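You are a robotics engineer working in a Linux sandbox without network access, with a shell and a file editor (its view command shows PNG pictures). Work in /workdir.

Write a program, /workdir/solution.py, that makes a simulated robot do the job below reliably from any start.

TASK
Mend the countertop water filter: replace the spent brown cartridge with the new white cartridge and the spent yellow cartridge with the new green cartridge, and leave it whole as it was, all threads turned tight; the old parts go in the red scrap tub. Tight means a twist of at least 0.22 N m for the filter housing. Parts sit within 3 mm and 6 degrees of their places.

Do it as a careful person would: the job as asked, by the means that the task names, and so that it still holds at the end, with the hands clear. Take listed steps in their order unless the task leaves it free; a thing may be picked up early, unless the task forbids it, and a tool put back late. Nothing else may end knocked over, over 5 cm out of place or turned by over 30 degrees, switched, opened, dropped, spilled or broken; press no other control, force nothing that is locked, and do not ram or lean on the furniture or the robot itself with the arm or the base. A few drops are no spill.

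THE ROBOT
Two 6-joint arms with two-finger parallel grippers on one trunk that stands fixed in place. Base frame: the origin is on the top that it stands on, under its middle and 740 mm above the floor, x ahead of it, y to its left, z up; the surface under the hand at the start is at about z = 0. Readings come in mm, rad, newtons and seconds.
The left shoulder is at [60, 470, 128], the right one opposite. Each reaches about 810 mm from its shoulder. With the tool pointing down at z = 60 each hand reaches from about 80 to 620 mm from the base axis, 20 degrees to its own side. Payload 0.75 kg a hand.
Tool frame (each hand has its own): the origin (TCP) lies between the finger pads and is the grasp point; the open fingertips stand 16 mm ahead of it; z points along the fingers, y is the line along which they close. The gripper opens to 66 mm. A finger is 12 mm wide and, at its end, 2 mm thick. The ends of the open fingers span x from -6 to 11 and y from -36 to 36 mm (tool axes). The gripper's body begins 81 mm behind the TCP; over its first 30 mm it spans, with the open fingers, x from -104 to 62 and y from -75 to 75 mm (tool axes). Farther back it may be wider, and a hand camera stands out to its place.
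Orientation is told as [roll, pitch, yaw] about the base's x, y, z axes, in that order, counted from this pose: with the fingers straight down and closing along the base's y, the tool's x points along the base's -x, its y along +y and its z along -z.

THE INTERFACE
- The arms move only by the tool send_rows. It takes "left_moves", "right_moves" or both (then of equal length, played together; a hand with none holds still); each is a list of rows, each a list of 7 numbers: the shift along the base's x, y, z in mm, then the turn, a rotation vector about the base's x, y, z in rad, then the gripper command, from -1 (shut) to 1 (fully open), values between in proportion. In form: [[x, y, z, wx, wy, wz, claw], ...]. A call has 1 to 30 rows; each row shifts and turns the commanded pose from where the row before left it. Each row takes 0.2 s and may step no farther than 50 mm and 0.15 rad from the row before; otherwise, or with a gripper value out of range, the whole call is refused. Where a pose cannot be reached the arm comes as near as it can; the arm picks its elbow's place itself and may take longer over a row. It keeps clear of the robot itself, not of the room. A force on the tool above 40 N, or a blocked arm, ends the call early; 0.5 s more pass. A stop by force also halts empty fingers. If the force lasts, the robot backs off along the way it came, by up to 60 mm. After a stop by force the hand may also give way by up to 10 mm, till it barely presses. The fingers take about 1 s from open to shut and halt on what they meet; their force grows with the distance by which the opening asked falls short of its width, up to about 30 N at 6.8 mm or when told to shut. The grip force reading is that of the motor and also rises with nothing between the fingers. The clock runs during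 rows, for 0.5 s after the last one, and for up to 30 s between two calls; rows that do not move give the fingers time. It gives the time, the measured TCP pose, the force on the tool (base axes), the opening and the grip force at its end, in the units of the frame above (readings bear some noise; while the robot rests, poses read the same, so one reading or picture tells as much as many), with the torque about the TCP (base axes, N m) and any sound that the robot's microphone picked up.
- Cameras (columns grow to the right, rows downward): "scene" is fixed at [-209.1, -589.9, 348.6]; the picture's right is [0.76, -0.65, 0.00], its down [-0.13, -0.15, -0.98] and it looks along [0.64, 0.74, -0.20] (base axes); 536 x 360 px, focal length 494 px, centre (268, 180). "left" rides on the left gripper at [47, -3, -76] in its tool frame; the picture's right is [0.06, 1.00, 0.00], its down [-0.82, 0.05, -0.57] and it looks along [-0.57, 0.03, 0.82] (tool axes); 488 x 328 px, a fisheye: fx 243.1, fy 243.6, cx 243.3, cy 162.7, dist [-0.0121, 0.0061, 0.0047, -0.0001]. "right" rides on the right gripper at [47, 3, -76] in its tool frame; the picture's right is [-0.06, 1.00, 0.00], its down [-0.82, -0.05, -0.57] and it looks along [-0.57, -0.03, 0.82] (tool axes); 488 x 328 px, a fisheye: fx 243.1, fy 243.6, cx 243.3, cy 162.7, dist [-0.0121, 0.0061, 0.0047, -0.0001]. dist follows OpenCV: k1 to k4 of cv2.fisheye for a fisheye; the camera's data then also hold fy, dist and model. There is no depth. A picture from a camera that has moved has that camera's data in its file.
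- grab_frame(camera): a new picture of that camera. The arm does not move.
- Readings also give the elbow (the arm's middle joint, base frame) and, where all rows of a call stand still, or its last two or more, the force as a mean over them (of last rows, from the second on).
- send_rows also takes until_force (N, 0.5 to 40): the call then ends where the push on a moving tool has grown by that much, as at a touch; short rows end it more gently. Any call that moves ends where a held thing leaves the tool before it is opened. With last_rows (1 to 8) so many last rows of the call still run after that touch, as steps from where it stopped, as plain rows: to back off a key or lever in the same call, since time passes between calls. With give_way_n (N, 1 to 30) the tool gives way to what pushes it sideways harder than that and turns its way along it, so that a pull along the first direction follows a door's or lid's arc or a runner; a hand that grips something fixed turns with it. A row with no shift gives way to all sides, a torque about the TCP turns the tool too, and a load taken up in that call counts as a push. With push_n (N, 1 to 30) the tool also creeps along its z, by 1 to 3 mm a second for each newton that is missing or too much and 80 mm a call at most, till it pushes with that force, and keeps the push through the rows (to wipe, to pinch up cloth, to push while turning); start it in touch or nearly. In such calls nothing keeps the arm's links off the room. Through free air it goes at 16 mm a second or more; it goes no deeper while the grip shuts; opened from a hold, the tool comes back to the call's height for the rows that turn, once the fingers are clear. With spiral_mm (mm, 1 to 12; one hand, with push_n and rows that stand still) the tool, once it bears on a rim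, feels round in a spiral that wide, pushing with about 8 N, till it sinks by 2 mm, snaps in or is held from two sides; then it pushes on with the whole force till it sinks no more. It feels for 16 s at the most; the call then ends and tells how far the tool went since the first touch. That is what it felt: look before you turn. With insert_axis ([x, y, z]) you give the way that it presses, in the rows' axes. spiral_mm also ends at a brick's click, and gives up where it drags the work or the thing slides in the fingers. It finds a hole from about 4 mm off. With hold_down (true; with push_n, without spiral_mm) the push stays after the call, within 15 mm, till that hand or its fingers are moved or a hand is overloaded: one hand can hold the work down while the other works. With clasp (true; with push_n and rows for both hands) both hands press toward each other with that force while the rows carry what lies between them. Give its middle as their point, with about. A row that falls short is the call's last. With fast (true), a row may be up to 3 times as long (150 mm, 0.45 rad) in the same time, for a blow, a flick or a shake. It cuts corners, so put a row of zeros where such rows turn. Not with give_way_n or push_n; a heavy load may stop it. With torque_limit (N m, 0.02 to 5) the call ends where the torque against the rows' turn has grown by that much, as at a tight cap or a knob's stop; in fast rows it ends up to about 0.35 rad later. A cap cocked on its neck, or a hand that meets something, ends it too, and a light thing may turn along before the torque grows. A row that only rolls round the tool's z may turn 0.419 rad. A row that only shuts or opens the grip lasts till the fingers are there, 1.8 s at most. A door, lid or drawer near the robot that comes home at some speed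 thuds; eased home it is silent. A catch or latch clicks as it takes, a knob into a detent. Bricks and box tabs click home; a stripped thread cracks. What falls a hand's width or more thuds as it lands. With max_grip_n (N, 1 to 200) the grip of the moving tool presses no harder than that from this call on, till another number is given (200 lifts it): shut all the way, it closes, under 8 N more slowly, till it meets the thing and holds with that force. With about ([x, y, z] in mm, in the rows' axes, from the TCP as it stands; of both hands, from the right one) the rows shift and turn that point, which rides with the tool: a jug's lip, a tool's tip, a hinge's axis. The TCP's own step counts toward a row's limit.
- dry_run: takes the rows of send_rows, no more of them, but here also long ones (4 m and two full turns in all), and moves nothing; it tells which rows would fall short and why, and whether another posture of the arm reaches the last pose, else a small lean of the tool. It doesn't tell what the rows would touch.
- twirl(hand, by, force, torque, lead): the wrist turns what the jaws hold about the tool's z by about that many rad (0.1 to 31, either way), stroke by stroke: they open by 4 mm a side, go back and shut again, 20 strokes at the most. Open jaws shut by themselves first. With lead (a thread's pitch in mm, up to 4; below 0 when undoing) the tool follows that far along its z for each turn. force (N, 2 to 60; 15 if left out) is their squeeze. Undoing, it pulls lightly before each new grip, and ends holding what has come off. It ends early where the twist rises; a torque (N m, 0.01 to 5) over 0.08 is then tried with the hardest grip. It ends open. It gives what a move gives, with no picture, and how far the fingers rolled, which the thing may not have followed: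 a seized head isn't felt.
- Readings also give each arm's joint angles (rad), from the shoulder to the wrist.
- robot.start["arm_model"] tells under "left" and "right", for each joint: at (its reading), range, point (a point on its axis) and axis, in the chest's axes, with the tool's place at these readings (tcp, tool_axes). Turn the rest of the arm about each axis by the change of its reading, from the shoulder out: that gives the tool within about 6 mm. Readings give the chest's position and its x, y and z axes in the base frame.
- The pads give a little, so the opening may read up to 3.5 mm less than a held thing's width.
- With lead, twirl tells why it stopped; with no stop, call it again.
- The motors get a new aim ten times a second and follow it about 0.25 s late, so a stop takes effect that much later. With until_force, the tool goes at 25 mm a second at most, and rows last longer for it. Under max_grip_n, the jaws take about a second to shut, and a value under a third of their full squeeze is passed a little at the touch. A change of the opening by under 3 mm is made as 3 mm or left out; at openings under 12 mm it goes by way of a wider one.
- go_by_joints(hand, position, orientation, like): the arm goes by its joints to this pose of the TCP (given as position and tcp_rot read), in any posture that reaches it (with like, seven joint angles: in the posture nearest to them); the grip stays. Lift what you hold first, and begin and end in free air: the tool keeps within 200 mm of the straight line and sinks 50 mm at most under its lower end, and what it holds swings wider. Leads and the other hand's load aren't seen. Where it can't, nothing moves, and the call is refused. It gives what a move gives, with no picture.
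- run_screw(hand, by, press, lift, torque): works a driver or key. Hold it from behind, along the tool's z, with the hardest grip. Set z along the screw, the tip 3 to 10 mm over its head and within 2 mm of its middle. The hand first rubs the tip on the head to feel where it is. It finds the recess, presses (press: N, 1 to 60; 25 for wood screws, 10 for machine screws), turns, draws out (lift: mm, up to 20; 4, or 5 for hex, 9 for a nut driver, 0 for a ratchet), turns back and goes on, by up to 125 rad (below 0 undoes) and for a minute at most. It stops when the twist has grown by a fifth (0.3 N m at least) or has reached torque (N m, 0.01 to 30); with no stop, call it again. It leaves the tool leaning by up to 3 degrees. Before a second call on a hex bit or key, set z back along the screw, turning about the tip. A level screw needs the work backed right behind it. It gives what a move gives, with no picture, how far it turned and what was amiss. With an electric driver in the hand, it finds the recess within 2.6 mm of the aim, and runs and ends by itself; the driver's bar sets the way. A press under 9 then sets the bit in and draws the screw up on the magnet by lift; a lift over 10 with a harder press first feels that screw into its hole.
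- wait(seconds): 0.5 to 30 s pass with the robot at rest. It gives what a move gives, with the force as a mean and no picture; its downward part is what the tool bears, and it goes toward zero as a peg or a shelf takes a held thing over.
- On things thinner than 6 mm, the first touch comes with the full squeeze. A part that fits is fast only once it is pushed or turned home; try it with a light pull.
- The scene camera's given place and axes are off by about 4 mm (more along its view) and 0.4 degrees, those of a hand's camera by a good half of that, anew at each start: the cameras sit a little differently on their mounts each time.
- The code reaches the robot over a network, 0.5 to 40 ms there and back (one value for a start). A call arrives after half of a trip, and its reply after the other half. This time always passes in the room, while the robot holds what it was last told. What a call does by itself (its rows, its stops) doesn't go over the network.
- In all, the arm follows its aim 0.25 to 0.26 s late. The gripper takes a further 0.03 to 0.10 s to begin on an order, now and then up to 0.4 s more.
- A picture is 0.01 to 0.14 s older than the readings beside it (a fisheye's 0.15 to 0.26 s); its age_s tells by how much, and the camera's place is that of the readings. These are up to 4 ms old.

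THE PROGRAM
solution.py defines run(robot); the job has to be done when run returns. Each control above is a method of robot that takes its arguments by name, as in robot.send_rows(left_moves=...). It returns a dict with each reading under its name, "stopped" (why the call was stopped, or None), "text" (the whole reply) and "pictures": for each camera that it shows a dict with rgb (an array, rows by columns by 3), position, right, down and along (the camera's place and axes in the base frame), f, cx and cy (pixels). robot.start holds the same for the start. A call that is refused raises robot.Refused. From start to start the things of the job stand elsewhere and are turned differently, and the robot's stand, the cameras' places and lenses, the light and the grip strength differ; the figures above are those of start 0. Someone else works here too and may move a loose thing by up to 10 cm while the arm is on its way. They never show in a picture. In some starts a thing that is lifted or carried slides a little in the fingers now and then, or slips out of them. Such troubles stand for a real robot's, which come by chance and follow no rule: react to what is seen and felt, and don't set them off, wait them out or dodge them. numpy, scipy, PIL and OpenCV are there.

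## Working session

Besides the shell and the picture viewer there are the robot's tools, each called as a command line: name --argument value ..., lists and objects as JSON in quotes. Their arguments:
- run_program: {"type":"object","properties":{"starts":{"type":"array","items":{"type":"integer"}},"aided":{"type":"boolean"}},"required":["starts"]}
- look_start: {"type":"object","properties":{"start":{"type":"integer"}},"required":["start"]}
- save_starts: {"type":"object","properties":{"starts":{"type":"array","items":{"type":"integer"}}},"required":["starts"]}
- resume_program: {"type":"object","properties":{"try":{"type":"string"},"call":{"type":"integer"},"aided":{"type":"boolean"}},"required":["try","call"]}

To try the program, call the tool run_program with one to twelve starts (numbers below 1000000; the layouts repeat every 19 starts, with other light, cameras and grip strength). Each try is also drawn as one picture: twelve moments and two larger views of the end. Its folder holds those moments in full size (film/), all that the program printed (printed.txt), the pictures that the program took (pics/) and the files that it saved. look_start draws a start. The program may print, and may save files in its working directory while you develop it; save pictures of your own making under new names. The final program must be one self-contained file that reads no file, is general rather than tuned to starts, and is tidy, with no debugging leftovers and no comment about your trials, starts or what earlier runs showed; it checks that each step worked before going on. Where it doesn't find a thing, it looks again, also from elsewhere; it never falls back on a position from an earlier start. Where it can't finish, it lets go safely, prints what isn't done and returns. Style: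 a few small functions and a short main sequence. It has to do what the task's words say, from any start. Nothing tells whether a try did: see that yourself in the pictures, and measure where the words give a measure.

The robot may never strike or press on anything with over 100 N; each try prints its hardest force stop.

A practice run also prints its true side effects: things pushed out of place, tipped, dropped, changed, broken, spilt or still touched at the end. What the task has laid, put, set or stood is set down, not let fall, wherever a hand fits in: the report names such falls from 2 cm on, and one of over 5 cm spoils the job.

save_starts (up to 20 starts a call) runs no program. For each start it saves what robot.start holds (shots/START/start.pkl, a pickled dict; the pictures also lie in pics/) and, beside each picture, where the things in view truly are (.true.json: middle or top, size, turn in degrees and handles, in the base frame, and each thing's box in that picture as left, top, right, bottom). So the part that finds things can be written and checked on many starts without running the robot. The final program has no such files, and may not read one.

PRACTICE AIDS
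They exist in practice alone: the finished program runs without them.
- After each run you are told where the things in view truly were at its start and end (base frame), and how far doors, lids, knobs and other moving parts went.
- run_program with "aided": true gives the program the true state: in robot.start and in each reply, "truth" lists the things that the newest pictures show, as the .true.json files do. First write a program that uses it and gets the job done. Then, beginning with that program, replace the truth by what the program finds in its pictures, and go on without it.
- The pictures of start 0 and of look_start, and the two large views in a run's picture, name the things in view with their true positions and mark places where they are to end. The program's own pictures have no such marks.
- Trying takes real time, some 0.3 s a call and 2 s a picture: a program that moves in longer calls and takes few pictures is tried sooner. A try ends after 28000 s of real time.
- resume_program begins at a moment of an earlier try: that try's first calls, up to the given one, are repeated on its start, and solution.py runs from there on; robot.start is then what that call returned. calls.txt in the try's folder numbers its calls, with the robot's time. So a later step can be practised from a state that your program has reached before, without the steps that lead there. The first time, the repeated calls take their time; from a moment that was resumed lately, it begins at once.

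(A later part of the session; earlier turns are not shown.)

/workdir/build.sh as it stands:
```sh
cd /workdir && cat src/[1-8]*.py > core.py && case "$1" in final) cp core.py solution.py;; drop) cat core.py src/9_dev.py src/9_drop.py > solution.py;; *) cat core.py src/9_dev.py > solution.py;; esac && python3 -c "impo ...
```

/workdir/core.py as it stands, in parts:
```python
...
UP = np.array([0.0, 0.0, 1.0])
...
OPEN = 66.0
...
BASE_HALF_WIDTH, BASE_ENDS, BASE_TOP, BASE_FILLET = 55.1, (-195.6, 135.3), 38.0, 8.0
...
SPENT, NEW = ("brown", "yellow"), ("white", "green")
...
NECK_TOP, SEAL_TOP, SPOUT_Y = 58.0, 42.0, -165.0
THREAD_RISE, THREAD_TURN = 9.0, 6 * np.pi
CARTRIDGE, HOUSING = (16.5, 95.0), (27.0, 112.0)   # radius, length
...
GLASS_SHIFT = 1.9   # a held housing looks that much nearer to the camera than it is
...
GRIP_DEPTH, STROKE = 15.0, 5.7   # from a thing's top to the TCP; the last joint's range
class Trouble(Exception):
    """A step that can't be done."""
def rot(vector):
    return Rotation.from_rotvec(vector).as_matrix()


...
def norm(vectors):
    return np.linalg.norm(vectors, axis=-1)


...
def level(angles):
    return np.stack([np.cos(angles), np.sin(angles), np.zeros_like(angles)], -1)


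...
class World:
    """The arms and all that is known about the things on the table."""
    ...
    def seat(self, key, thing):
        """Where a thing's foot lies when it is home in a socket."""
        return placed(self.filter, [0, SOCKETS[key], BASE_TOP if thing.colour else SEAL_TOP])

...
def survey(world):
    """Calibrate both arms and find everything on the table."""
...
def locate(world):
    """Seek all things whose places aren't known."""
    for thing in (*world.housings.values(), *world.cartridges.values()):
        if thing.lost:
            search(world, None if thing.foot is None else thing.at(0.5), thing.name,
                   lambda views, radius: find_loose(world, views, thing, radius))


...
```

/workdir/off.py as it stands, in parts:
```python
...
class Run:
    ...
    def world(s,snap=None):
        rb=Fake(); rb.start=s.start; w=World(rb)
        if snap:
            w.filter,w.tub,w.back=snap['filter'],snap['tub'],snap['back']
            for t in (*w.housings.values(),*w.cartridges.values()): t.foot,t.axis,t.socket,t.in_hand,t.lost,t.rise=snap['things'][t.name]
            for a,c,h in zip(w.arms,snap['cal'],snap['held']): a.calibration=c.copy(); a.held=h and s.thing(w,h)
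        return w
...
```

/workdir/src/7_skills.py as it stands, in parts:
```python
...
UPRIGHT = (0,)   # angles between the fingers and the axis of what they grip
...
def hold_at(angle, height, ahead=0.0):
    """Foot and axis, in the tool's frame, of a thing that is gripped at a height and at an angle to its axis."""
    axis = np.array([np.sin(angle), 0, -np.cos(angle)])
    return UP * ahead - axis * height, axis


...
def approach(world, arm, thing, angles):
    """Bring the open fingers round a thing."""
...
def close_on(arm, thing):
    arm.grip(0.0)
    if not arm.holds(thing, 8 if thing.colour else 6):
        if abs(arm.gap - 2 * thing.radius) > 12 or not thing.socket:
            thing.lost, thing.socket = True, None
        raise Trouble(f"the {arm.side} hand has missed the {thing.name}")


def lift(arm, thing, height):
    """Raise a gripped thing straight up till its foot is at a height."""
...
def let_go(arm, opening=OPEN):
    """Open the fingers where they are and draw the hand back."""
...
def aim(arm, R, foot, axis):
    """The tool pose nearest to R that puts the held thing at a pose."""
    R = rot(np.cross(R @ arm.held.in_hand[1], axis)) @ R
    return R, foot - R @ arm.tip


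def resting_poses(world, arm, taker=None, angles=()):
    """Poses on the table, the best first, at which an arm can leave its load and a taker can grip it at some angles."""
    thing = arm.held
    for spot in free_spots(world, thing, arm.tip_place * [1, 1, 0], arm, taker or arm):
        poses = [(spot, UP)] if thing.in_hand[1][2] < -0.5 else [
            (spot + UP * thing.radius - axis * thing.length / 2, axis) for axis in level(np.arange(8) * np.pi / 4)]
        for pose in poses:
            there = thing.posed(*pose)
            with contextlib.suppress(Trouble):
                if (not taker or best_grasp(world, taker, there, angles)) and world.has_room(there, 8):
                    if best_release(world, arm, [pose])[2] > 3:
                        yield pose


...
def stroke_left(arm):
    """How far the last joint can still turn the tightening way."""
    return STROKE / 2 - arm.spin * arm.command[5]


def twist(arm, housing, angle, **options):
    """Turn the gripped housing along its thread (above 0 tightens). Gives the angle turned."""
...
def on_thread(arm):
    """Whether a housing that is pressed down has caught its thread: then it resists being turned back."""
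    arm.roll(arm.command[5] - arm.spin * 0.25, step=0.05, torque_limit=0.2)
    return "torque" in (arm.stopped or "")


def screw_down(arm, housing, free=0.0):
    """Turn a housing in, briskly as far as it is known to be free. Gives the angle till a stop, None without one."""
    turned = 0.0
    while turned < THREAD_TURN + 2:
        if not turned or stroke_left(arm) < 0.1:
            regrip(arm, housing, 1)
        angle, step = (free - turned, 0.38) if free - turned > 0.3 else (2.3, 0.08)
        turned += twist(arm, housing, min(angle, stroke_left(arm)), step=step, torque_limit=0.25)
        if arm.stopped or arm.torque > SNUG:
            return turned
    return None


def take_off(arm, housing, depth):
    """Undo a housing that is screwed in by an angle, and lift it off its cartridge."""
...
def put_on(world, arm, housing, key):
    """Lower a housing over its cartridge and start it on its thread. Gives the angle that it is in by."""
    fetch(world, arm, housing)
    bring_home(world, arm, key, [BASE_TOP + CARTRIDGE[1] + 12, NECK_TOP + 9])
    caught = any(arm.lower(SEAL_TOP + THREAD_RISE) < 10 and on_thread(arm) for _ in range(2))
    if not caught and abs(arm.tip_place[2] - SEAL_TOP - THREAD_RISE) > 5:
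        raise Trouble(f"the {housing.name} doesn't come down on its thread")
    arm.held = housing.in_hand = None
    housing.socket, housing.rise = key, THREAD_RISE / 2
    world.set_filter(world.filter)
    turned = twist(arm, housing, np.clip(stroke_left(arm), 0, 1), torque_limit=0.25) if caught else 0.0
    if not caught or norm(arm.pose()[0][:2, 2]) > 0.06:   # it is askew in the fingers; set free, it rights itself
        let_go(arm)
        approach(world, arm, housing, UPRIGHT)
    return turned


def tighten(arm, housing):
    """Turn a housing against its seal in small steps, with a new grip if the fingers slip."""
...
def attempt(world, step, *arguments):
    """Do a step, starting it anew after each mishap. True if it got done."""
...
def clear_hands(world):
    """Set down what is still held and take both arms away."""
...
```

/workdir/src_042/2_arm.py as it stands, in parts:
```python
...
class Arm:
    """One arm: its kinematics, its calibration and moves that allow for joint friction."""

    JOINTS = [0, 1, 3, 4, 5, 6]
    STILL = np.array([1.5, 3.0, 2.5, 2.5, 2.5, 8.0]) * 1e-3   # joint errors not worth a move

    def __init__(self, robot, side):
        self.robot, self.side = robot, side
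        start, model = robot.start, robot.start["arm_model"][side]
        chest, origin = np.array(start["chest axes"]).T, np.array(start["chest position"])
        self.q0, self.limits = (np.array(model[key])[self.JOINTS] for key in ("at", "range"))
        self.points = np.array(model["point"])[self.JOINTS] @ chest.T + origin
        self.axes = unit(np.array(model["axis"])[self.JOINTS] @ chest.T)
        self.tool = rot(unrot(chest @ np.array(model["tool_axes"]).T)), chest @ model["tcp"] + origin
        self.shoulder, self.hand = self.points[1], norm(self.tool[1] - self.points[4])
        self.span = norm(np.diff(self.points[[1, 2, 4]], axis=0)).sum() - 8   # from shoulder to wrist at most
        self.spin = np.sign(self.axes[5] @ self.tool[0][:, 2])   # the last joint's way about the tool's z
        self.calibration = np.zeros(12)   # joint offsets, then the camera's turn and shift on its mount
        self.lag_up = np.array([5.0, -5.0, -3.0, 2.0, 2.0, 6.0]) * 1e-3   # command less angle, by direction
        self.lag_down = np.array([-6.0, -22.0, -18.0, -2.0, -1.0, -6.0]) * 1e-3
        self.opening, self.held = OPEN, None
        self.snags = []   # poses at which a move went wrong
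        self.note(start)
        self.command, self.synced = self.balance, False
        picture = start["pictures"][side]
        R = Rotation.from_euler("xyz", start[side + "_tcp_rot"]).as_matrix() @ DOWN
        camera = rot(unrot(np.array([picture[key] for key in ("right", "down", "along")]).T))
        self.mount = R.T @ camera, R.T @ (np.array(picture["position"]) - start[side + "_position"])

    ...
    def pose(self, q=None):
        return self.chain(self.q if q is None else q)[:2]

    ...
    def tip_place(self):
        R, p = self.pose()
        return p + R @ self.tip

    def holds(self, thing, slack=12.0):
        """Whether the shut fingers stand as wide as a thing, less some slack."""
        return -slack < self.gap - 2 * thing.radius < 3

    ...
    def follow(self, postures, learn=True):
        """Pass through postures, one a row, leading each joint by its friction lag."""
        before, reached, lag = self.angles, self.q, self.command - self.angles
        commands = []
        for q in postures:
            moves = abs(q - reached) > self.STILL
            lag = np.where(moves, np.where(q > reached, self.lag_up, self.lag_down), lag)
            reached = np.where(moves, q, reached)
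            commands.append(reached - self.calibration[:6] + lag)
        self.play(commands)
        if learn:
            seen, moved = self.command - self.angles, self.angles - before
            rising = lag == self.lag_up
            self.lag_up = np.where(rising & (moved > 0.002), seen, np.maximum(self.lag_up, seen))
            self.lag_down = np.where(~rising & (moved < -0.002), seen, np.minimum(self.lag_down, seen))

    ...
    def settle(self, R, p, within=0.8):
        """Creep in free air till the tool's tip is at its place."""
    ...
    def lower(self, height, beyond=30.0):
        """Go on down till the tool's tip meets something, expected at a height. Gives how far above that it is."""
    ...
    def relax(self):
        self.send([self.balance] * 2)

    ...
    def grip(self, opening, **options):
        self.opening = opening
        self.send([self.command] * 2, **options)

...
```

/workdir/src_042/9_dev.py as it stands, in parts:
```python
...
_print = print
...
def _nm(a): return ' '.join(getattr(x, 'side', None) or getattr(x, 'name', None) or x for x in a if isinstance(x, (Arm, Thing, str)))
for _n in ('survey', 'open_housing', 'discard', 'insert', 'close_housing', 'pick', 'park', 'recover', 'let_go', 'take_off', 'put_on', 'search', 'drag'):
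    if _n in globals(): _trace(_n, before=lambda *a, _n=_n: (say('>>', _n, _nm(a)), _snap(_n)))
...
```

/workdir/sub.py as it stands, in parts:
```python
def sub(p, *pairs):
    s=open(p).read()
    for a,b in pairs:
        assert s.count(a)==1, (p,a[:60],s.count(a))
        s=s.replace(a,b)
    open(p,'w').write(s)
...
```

View /workdir/v/m.png

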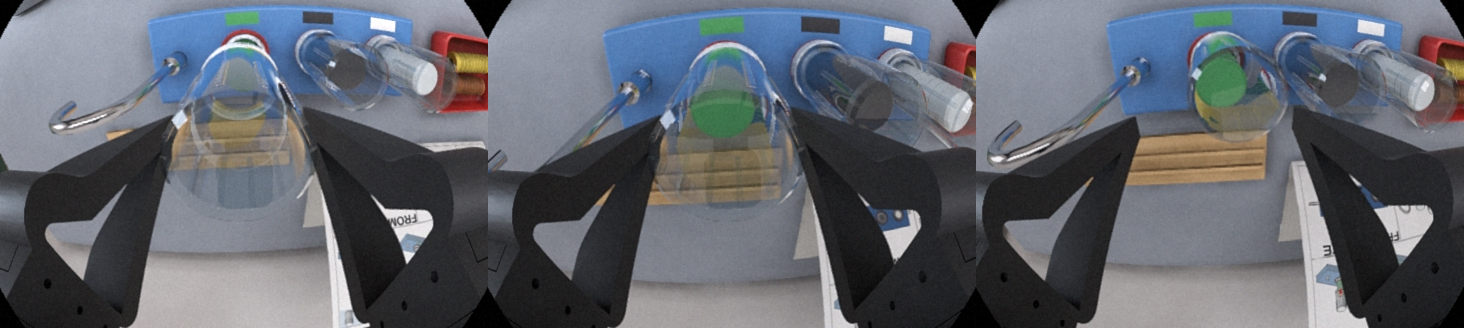

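resume_program --try "045_start143" --call 436 --aided true

```text
start 143: the program ran to its end; ended at 712 s after 2 calls; force stops 0; side effects: none; picture: runs/046_start143/film.png
truly, at the start (base frame, mm): red seal middle [300.0, 15.0, 40.0], turned -90.0 degrees; white cartridge middle [79.0, 61.0, 48.0], turned 50.0 degrees; red seal middle [300.0, -70.0, 40.0], turned -90.0 degrees; black cartridge middle [300.0, -70.0, 86.0], turned -90.0 degrees; red seal middle [300.0, -155.0, 40.0], turned -90.0 degrees; green cartridge middle [136.0, 136.0, 48.0], turned -40.0 degrees; filter housing middle [300.0, 15.0, 98.0], turned -90.0 degrees; filter housing middle [300.0, -70.0, 98.0], turned -90.0 degrees; filter housing middle [300.0, -155.0, 98.0], turned -90.0 degrees; filter spout middle [300.0, -265.0, 125.0], turned -90.0 degrees; spent brown cartridge middle [300.0, 15.0, 86.0], turned -90.0 degrees; spent yellow cartridge middle [300.0, -155.0, 86.0], turned -90.0 degrees; red scrap tub top [307.0, 211.0, 4.0], turned -85.0 degrees; red scrap tub middle [307.0, 211.0, 20.0], turned -85.0 degrees; leaflet middle [549.0, 154.0, 133.0], turned -90.0 degrees; filter base middle [300.0, -91.0, 30.0], turned -90.0 degrees
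truly, at the end (base frame, mm): red seal middle [300.0, 15.0, 40.0], turned -90.0 degrees; white cartridge middle [300.0, 14.0, 86.0], turned 20.0 degrees; red seal middle [300.0, -70.0, 40.0], turned -90.0 degrees; black cartridge middle [300.0, -70.0, 86.0], turned -90.0 degrees; red seal middle [300.0, -155.0, 40.0], turned -90.0 degrees; green cartridge middle [299.0, -153.0, 86.0], turned -23.0 degrees; filter housing middle [300.0, 15.0, 98.0], turned -50.0 degrees; filter housing middle [300.0, -70.0, 98.0], turned -90.0 degrees; filter housing middle [298.0, -146.0, 109.0], turned 7.0 degrees; filter spout middle [300.0, -264.0, 125.0], turned -90.0 degrees; spent brown cartridge middle [329.0, 211.0, 20.0], turned 2.0 degrees; spent yellow cartridge middle [289.0, 210.0, 21.0], turned 6.0 degrees; red scrap tub top [308.0, 211.0, 4.0], turned -85.0 degrees; filter base middle [300.0, -91.0, 30.0], turned -90.0 degrees; seal board middle [440.0, -240.0, 13.0], turned -90.0 degrees; red scrap tub middle [308.0, 211.0, 20.0], turned -85.0 degrees
right_position [301.1, -151.7, 183.6]
right_tcp_rot [0.006, -0.035, 0.04]
right_force [0.6, 0.9, 3.8]
right_ft_torque [-0.07, 0.13, 0.13]
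right_finger_gap 65.9
right_gripper_force 0.0
right_joint angles [0.934, 0.126, 0.0, 1.564, -0.023, 1.429, 0.897]
right_elbow [117.0, -392.2, 418.0]

[([300.0, 15.0, 98.0], 0), ([300.0, -70.0, 98.0], 0), ([298.0, -146.0, 109.0], 4)]
```

resume_program --try "045_start143" --call 437 --aided true

```text
start 143: the program ran to its end; ended at 714 s after 2 calls; force stops 0; side effects: wf housing2 is still touched; wf housing2 does not stay where it was left; picture: runs/047_start143/film.png
truly, at the start (base frame, mm): red seal middle [300.0, 15.0, 40.0], turned -90.0 degrees; white cartridge middle [79.0, 61.0, 48.0], turned 50.0 degrees; red seal middle [300.0, -70.0, 40.0], turned -90.0 degrees; black cartridge middle [300.0, -70.0, 86.0], turned -90.0 degrees; red seal middle [300.0, -155.0, 40.0], turned -90.0 degrees; green cartridge middle [136.0, 136.0, 48.0], turned -40.0 degrees; filter housing middle [300.0, 15.0, 98.0], turned -90.0 degrees; filter housing middle [300.0, -70.0, 98.0], turned -90.0 degrees; filter housing middle [300.0, -155.0, 98.0], turned -90.0 degrees; filter spout middle [300.0, -265.0, 125.0], turned -90.0 degrees; spent brown cartridge middle [300.0, 15.0, 86.0], turned -90.0 degrees; spent yellow cartridge middle [300.0, -155.0, 86.0], turned -90.0 degrees; red scrap tub top [307.0, 211.0, 4.0], turned -85.0 degrees; red scrap tub middle [307.0, 211.0, 20.0], turned -85.0 degrees; leaflet middle [549.0, 154.0, 133.0], turned -90.0 degrees; filter base middle [300.0, -91.0, 30.0], turned -90.0 degrees
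truly, at the end (base frame, mm): red seal middle [300.0, 15.0, 40.0], turned -90.0 degrees; white cartridge middle [300.0, 14.0, 86.0], turned 20.0 degrees; red seal middle [300.0, -70.0, 40.0], turned -90.0 degrees; black cartridge middle [300.0, -70.0, 86.0], turned -90.0 degrees; red seal middle [300.0, -155.0, 40.0], turned -90.0 degrees; green cartridge middle [300.0, -151.0, 87.0], turned -22.0 degrees; filter housing middle [300.0, 15.0, 98.0], turned -50.0 degrees; filter housing middle [300.0, -70.0, 98.0], turned -90.0 degrees; filter housing middle [300.0, -143.0, 110.0], turned 3.0 degrees; filter spout middle [300.0, -264.0, 125.0], turned -90.0 degrees; spent brown cartridge middle [329.0, 211.0, 20.0], turned 2.0 degrees; spent yellow cartridge middle [289.0, 210.0, 21.0], turned 6.0 degrees; red scrap tub top [308.0, 211.0, 4.0], turned -85.0 degrees; filter base middle [300.0, -91.0, 30.0], turned -90.0 degrees; seal board middle [440.0, -240.0, 13.0], turned -90.0 degrees; red scrap tub middle [308.0, 211.0, 20.0], turned -85.0 degrees
right_position [303.2, -143.5, 170.6]
right_tcp_rot [0.074, -0.07, 0.035]
right_force [0.0, 1.3, 24.7]
right_ft_torque [0.68, 0.33, 0.02]
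right_finger_gap 66.0
right_gripper_force 0.3
right_joint angles [0.935, 0.108, 0.0, 1.634, -0.01, 1.302, 0.899]
right_elbow [114.0, -396.2, 420.0]

[([300.0, 15.0, 98.0], 0), ([300.0, -70.0, 98.0], 0), ([300.0, -143.0, 110.0], 13)]
```

```bash
cd /workdir && cp final_045.py solution.py && md5sum solution.py
```

```text
4b2caa0316d0bf3fc791ce57c757bbcf  solution.py
```

```bash
cd /workdir && python3 - <<'E'
from sub import *
sub('src/2_arm.py', ('''        self.lag_up = np.array([5.0, -5.0, -3.0, 2.0, 2.0, 6.0]) * 1e-3   # command less angle, by direction
        self.lag_down = np.array([-6.0, -22.0, -18.0, -2.0, -1.0, -6.0]) * 1e-3
''', '''        self.lag_up, self.lag_down = self.LAGS
'''), ('''   # joint errors not worth a move
''', '''   # joint errors not worth a move
    LAGS = np.array([[5, -5, -3, 2, 2, 6], [-6, -22, -18, -2, -1, -6]]) * 1e-3   # command less angle, by direction
'''), ('''        if learn:
            seen, moved = self.command - self.angles, self.angles - before
''', '''        seen, moved = self.command - self.angles, self.angles - before
        if learn and abs(seen).max() < 0.06:   # more than that isn't friction
'''))
sub('src/7_skills.py', ('''    """Whether a housing that is pressed down has caught its thread: then it resists being turned back."""
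''', '''    """Press the held housing down. True if it has caught its thread: then it resists being turned back."""
    if arm.lower(SEAL_TOP + THREAD_RISE) > 10:
        raise Trouble(f"the {arm.held.name} doesn't come down on its neck")
'''), ('''def screw_down(''', '''def straighten(world, arm, housing, key):
    """Let a housing right itself on its neck between the open fingers, and grip it again, upright and centred."""
    arm.relax()
    arm.grip(OPEN)
    housing.in_hand = hold_at(0, housing.length - GRIP_DEPTH)
    arm.settle(*aim(arm, arm.pose()[0], world.seat(key, housing) + UP * THREAD_RISE, UP))
    close_on(arm, housing)


def screw_down('''), ('''    caught = any(arm.lower(SEAL_TOP + THREAD_RISE) < 10 and on_thread(arm) for _ in range(2))
    if not caught and abs(arm.tip_place[2] - SEAL_TOP - THREAD_RISE) > 5:
        raise Trouble(f"the {housing.name} doesn't come down on its thread")
''', '''    if not on_thread(arm) or norm(arm.pose()[0][:2, 2]) > 0.06:   # it is askew in the fingers
        straighten(world, arm, housing, key)
        if not on_thread(arm):
            raise Trouble(f"the {housing.name} doesn't find its thread")
'''), ('''    turned = twist(arm, housing, np.clip(stroke_left(arm), 0, 1), torque_limit=0.25) if caught else 0.0
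    if not caught or norm(arm.pose()[0][:2, 2]) > 0.06:   # it is askew in the fingers; set free, it rights itself
        let_go(arm)
        approach(world, arm, housing, UPRIGHT)
    return turned
''', '''    return twist(arm, housing, np.clip(stroke_left(arm), 0, 1), torque_limit=0.25)
'''), ('''        thing = arm.held
        if thing and arm.holds(thing):
''', '''        thing, (arm.lag_up, arm.lag_down) = arm.held, arm.LAGS   # a bump may have been taken for friction
        if thing and arm.holds(thing):
'''))
sub('src/9_dev.py', ("'search', 'drag')", "'search', 'drag', 'straighten')"))
E
cat > exp/e11.py <<'E'
# put a housing on with a deliberate aim error or slant, many times over
_rng = np.random.default_rng(); _bring = bring_home; ERR = {}
def bring_home(world, arm, key, heights):
    global GLASS_SHIFT
    if not ERR: return _bring(world, arm, key, heights)
    d, tilt = ERR.pop('d'), ERR.pop('tilt')
    real = arm.line
    def line(R, p, step=14.0, learn=True):
        if step == 5.0 and not learn:
            foot = p + R @ arm.tip + d; R = rot(tilt) @ R; p = foot - R @ arm.tip
            arm.line = real; arm.settle(R, p + UP * 13, 0.5)
        return real(R, p, step, learn)
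    arm.line = line
    _bring(world, arm, key, heights)
def _run(robot):
    w = World(robot); survey(w); locate(w)
    for arm, key in zip(w.arms, SPENT):
        h = w.housings[key]
        approach(w, arm, h, UPRIGHT); take_off(arm, h, THREAD_TURN)
        for i in range(5):
            d, tilt = level(_rng.uniform(0, 6.28)) * _rng.uniform(2.5, 6), level(_rng.uniform(0, 6.28)) * _rng.uniform(0, 0.07)
            ERR.update(d=d, tilt=tilt); n = len(OUT); got = []
            ok = attempt(w, lambda w: got.append(put_on(w, arm, h, key)))
            _print(key, 'err', d[:2], '%.1f deg' % np.degrees(norm(tilt)), ok, [l.split('on_thread ')[1].split('[')[0] + l.split(']')[1].split()[-1] for l in OUT[n:] if ' on_thread ' in l], 'straighten' * any('straighten' in l for l in OUT[n:]))
            if i < 4:
                twist(arm, h, -got[0] - 0.8); lift(arm, h, BASE_TOP + CARTRIDGE[1] + 10)
        turned = screw_down(arm, h, THREAD_TURN - 1 - got[0]); _print('  in by', turned and turned + got[0]); tighten(arm, h); h.rise = 0.0; let_go(arm)
    clear_hands(w)
E
sh bx.sh e11
```

```text
built e11
```

run_program --starts '[143,118,145]' --aided true

```text
start 143: the program ran to its end; ended at 1005 s after 655 calls; force stops 0; side effects: none; picture: runs/048_start143/film.png
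truly, at the start (base frame, mm): red seal middle [300.0, 15.0, 40.0], turned -90.0 degrees; white cartridge middle [79.0, 61.0, 48.0], turned 50.0 degrees; red seal middle [300.0, -70.0, 40.0], turned -90.0 degrees; black cartridge middle [300.0, -70.0, 86.0], turned -90.0 degrees; red seal middle [300.0, -155.0, 40.0], turned -90.0 degrees; green cartridge middle [136.0, 136.0, 48.0], turned -40.0 degrees; filter housing middle [300.0, 15.0, 98.0], turned -90.0 degrees; filter housing middle [300.0, -70.0, 98.0], turned -90.0 degrees; filter housing middle [300.0, -155.0, 98.0], turned -90.0 degrees; filter spout middle [300.0, -265.0, 125.0], turned -90.0 degrees; spent brown cartridge middle [300.0, 15.0, 86.0], turned -90.0 degrees; spent yellow cartridge middle [300.0, -155.0, 86.0], turned -90.0 degrees; red scrap tub top [307.0, 211.0, 4.0], turned -85.0 degrees; red scrap tub middle [307.0, 211.0, 20.0], turned -85.0 degrees; leaflet middle [549.0, 154.0, 133.0], turned -90.0 degrees; filter base middle [300.0, -91.0, 30.0], turned -90.0 degrees
truly, at the end (base frame, mm): red seal middle [299.0, 14.0, 40.0], turned -90.0 degrees; white cartridge middle [79.0, 61.0, 48.0], turned 50.0 degrees; red seal middle [299.0, -71.0, 40.0], turned -90.0 degrees; black cartridge middle [299.0, -71.0, 86.0], turned -90.0 degrees; red seal middle [300.0, -156.0, 40.0], turned -90.0 degrees; green cartridge middle [136.0, 136.0, 48.0], turned -40.0 degrees; filter housing middle [299.0, 14.0, 98.0], turned 41.0 degrees; filter housing middle [299.0, -71.0, 98.0], turned -90.0 degrees; filter housing middle [300.0, -156.0, 98.0], turned -80.0 degrees; filter spout middle [300.0, -265.0, 125.0], turned -90.0 degrees; spent brown cartridge middle [299.0, 14.0, 86.0],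 turned -87.0 degrees; spent yellow cartridge middle [299.0, -155.0, 86.0], turned -88.0 degrees; red scrap tub top [307.0, 211.0, 4.0], turned -85.0 degrees; red scrap tub middle [307.0, 211.0, 20.0], turned -85.0 degrees; seal board middle [440.0, -240.0, 13.0], turned -90.0 degrees; filter base middle [299.0, -92.0, 30.0], turned -90.0 degrees
Mishap: the housing of the brown cartridge doesn't find its thread
brown err [ 2.2 -5.1] 1.9 deg True ['False 56.1', 'False 53.4', 'False 54.3', 'True 50.2'] straighten
Mishap: the housing of the brown cartridge doesn't find its thread
brown err [-4.8  3.1] 2.0 deg True ['False 54.', 'False 51.3', 'False 46.2', 'True 53.4'] straighten
Mishap: the housing of the brown cartridge doesn't find its thread
brown err [-0.5 -5.8] 3.5 deg True ['False 56.9', 'False 51.9', 'False 53.', 'True 52.8'] straighten
Mishap: the housing of the brown cartridge doesn't find its thread
brown err [-2.4 -1.2] 3.7 deg True ['False 55.6', 'False 49.1', 'True 61.1'] straighten
brown err [3.6 0.9] 2.8 deg True ['False 53.5', 'True 50.4'] straighten
  in by 19.020999999999997
Mishap: the housing of the yellow cartridge doesn't find its thread
yellow err [-5.4  1.4] 2.0 deg True ['False 54.9', 'False 49.4', 'False 47.7', 'True 49.6'] straighten
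yellow err [2.  2.3] 1.4 deg True ['False 56.2', 'True 50.6'] straighten
Mishap: the housing of the yellow cartridge doesn't find its thread
yellow err [-4.3  3.6] 3.3 deg True ['False 57.6', 'False 51.5', 'True 46.3', 'True 50.5'] straighten
yellow err [-1.1 -2.5] 3.4 deg True ['False 46.3', 'True 52.6'] straighten
yellow err [-4.7 -0.5] 1.1 deg True ['True 44.6'] 
  in by 18.997999999999998
calls 655 time 1004.8 cpu 50

start 118: the program ran to its end; ended at 880 s after 560 calls; force stops 0; side effects: none; picture: runs/048_start118/film.png
truly, at the start (base frame, mm): red seal middle [300.0, 15.0, 40.0], turned -90.0 degrees; white cartridge middle [158.0, -83.0, 48.0], turned -156.0 degrees; red seal middle [300.0, -70.0, 40.0], turned -90.0 degrees; black cartridge middle [300.0, -70.0, 86.0], turned -90.0 degrees; red seal middle [300.0, -155.0, 40.0], turned -90.0 degrees; green cartridge middle [153.0, 7.0, 48.0], turned 91.0 degrees; filter housing middle [300.0, 15.0, 98.0], turned -90.0 degrees; filter housing middle [300.0, -70.0, 98.0], turned -90.0 degrees; filter housing middle [300.0, -155.0, 98.0], turned -90.0 degrees; filter spout middle [300.0, -265.0, 125.0], turned -90.0 degrees; spent brown cartridge middle [300.0, 15.0, 86.0], turned -90.0 degrees; spent yellow cartridge middle [300.0, -155.0, 86.0], turned -90.0 degrees; red scrap tub top [335.0, 236.0, 4.0], turned -68.0 degrees; filter base middle [300.0, -91.0, 30.0], turned -90.0 degrees; red scrap tub middle [335.0, 236.0, 20.0], turned -68.0 degrees; seal board middle [440.0, -240.0, 13.0], turned -90.0 degrees
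truly, at the end (base frame, mm): red seal middle [300.0, 16.0, 40.0], turned -90.0 degrees; white cartridge middle [158.0, -83.0, 48.0], turned -156.0 degrees; red seal middle [300.0, -69.0, 40.0], turned -90.0 degrees; black cartridge middle [300.0, -69.0, 86.0], turned -90.0 degrees; red seal middle [300.0, -154.0, 40.0], turned -90.0 degrees; green cartridge middle [153.0, 7.0, 48.0], turned 91.0 degrees; filter housing middle [300.0, 16.0, 98.0], turned 38.0 degrees; filter housing middle [300.0, -69.0, 98.0], turned -90.0 degrees; filter housing middle [300.0, -154.0, 98.0], turned -5.0 degrees; filter spout middle [301.0, -264.0, 125.0], turned -90.0 degrees; spent brown cartridge middle [300.0, 15.0, 86.0], turned -89.0 degrees; spent yellow cartridge middle [301.0, -154.0, 86.0], turned -72.0 degrees; red scrap tub top [335.0, 236.0, 4.0], turned -68.0 degrees; red scrap tub middle [335.0, 236.0, 20.0], turned -68.0 degrees; seal board middle [440.0, -240.0, 13.0], turned -90.0 degrees; filter base middle [300.0, -90.0, 30.0], turned -90.0 degrees
Mishap: the housing of the brown cartridge doesn't find its thread
brown err [5.  0.1] 2.6 deg True ['False 54.5', 'False 51.8', 'True 53.3'] straighten
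brown err [-3.1  0.4] 0.8 deg True ['True 53.5', 'True 49.7'] straighten
brown err [2.4 1.3] 2.5 deg True ['False 53.8', 'True 50.8'] straighten
brown err [ 2.3 -5.5] 0.0 deg True ['False 54.6', 'True 49.9'] straighten
brown err [-3.2 -1.5] 0.2 deg True ['False 52.8', 'True 51.3'] straighten
  in by 19.028
Mishap: the housing of the yellow cartridge doesn't find its thread
yellow err [-4.   1.9] 0.4 deg True ['False 51.9', 'False 51.9', 'True 53.'] straighten
yellow err [4.1 2.3] 2.3 deg True ['False 52.8', 'True 51.'] straighten
Mishap: the housing of the yellow cartridge doesn't find its thread
yellow err [ 2.8 -4.2] 2.0 deg True ['False 55.4', 'False 52.7', 'False 46.3', 'True 52.4'] straighten
yellow err [-0.1  5.4] 2.0 deg True ['False 54.2', 'True 49.1'] straighten
yellow err [-1.9  4.8] 2.2 deg True ['False 54.', 'True 48.2'] straighten
  in by 19.183999999999997
calls 560 time 880.2 cpu 61

start 145: the program ran to its end; ended at 973 s after 619 calls; force stops 0; side effects: none; picture: runs/048_start145/film.png
truly, at the start (base frame, mm): red seal middle [200.0, 15.0, 40.0], turned -90.0 degrees; white cartridge middle [67.0, 223.0, 48.0], turned -97.0 degrees; red seal middle [200.0, -70.0, 40.0], turned -90.0 degrees; black cartridge middle [200.0, -70.0, 86.0], turned -90.0 degrees; red seal middle [200.0, -155.0, 40.0], turned -90.0 degrees; green cartridge middle [78.0, 43.0, 48.0], turned 63.0 degrees; filter housing middle [200.0, 15.0, 98.0], turned -90.0 degrees; filter housing middle [200.0, -70.0, 98.0], turned -90.0 degrees; filter housing middle [200.0, -155.0, 98.0], turned -90.0 degrees; filter spout middle [200.0, -265.0, 125.0], turned -90.0 degrees; spent brown cartridge middle [200.0, 15.0, 86.0], turned -90.0 degrees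; spent yellow cartridge middle [200.0, -155.0, 86.0], turned -90.0 degrees; red scrap tub top [195.0, 235.0, 4.0], turned -75.0 degrees; seal board middle [340.0, -240.0, 13.0], turned -90.0 degrees; filter base middle [200.0, -91.0, 30.0], turned -90.0 degrees; leaflet middle [495.0, 2.0, 133.0], turned -90.0 degrees
truly, at the end (base frame, mm): red seal middle [198.0, 16.0, 40.0], turned -90.0 degrees; white cartridge middle [67.0, 223.0, 48.0], turned -97.0 degrees; red seal middle [199.0, -69.0, 40.0], turned -90.0 degrees; black cartridge middle [199.0, -69.0, 86.0], turned -90.0 degrees; red seal middle [199.0, -154.0, 40.0], turned -90.0 degrees; green cartridge middle [78.0, 43.0, 48.0], turned 63.0 degrees; filter housing middle [198.0, 16.0, 98.0], turned -138.0 degrees; filter housing middle [199.0, -69.0, 98.0], turned -89.0 degrees; filter housing middle [199.0, -154.0, 98.0], turned -116.0 degrees; filter spout middle [200.0, -264.0, 125.0], turned -90.0 degrees; spent brown cartridge middle [199.0, 15.0, 86.0], turned -83.0 degrees; spent yellow cartridge middle [199.0, -154.0, 86.0], turned -90.0 degrees; red scrap tub top [194.0, 237.0, 4.0], turned -75.0 degrees; red scrap tub middle [194.0, 237.0, 20.0], turned -75.0 degrees; seal board middle [340.0, -240.0, 13.0], turned -90.0 degrees; filter base middle [199.0, -90.0, 30.0], turned -90.0 degrees
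brown err [-2.7  0.5] 1.5 deg True ['False 49.1', 'True 51.7'] straighten
Mishap: the housing of the brown cartridge doesn't find its thread
brown err [-1.7 -5.5] 2.5 deg True ['False 52.2', 'False 51.4', 'True 50.3'] straighten
Mishap: the housing of the brown cartridge doesn't find its thread
brown err [-5.4  0.7] 3.0 deg True ['False 54.7', 'False 49.3', 'False 43.7', 'True 52.'] straighten
Mishap: the housing of the brown cartridge doesn't find its thread
brown err [ 1.5 -2.3] 1.5 deg True ['False 54.', 'False 50.5', 'True 54.6'] straighten
Mishap: the left arm was stopped: stopped in row 11 (left hand): the held thing left the tool; the commanded pose is now the measured one
brown err [-2.1  2.8] 2.3 deg True ['True 49.8'] 
  in by 19.083
yellow err [-4.7 -1.7] 2.1 deg True ['False 50.4', 'True 52.7'] straighten
yellow err [-4.   2.1] 3.7 deg True ['False 53.4', 'True 50.2'] straighten
yellow err [3.1 0.7] 0.0 deg True ['True 50.1'] 
yellow err [-3.7  0.5] 0.3 deg True ['False 53.7', 'True 50.9'] straighten
yellow err [-3.  -3.8] 3.4 deg True ['False 51.4', 'True 52.8'] straighten
  in by 18.996
calls 619 time 972.7 cpu 65
```

```bash
cd /workdir && ls && cat build.sh && wc -l src/*.py && ls runs | tail -8
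```

```text
bh.pkl
bh.py
bh_res.pkl
bl.py
bl2.py
bl3.py
body.py
bs.pkl
bs.py
bs2.py
build.sh
bund.py
bx.sh
core.py
dev.py
dev2.py
dims.py
ed.py
exp
exp.py
final_045.py
fit0.py
fit1.py
hs.py
lay.pkl
lay.py
mont.py
off.py
pics
res.pkl
runs
shots
sm.py
solution.py
src
src_029
src_031
src_042
start0
sub.py
t1.py
t10.py
t11.py
t12.py
t13.py
t14.py
t15.py
t16.py
t17.py
t18.py
t19.py
t2.py
t20.py
t21.py
t22.py
t23.py
t24.py
t25.py
t26.py
t27.py
t28.py
t29.py
t3.py
t30.py
t31.py
t32.py
t33.py
t34.py
t35.py
t4.py
t40.py
t41.py
t42.py
t43.py
t5.py
t50.py
t51.py
t6.py
t7.py
t8.py
t9.py
t_survey.py
tc.sh
tr.sh
v
viz.py
x1.py
cd /workdir && cat src/[1-8]*.py > core.py && case "$1" in final) cp core.py solution.py;; drop) cat core.py src/9_dev.py src/9_drop.py > solution.py;; *) cat core.py src/9_dev.py > solution.py;; esac && python3 -c "import solution" && wc -l core.py
   79 src/1_head.py
  252 src/2_arm.py
  484 src/3_vision.py
   82 src/4_world.py
  113 src/5_moves.py
  148 src/6_looks.py
  490 src/7_skills.py
   91 src/9_dev.py
   28 src/9_drop.py
 1767 total
045_start144
045_start145
045_start146
046_start143
047_start143
048_start118
048_start143
048_start145
```

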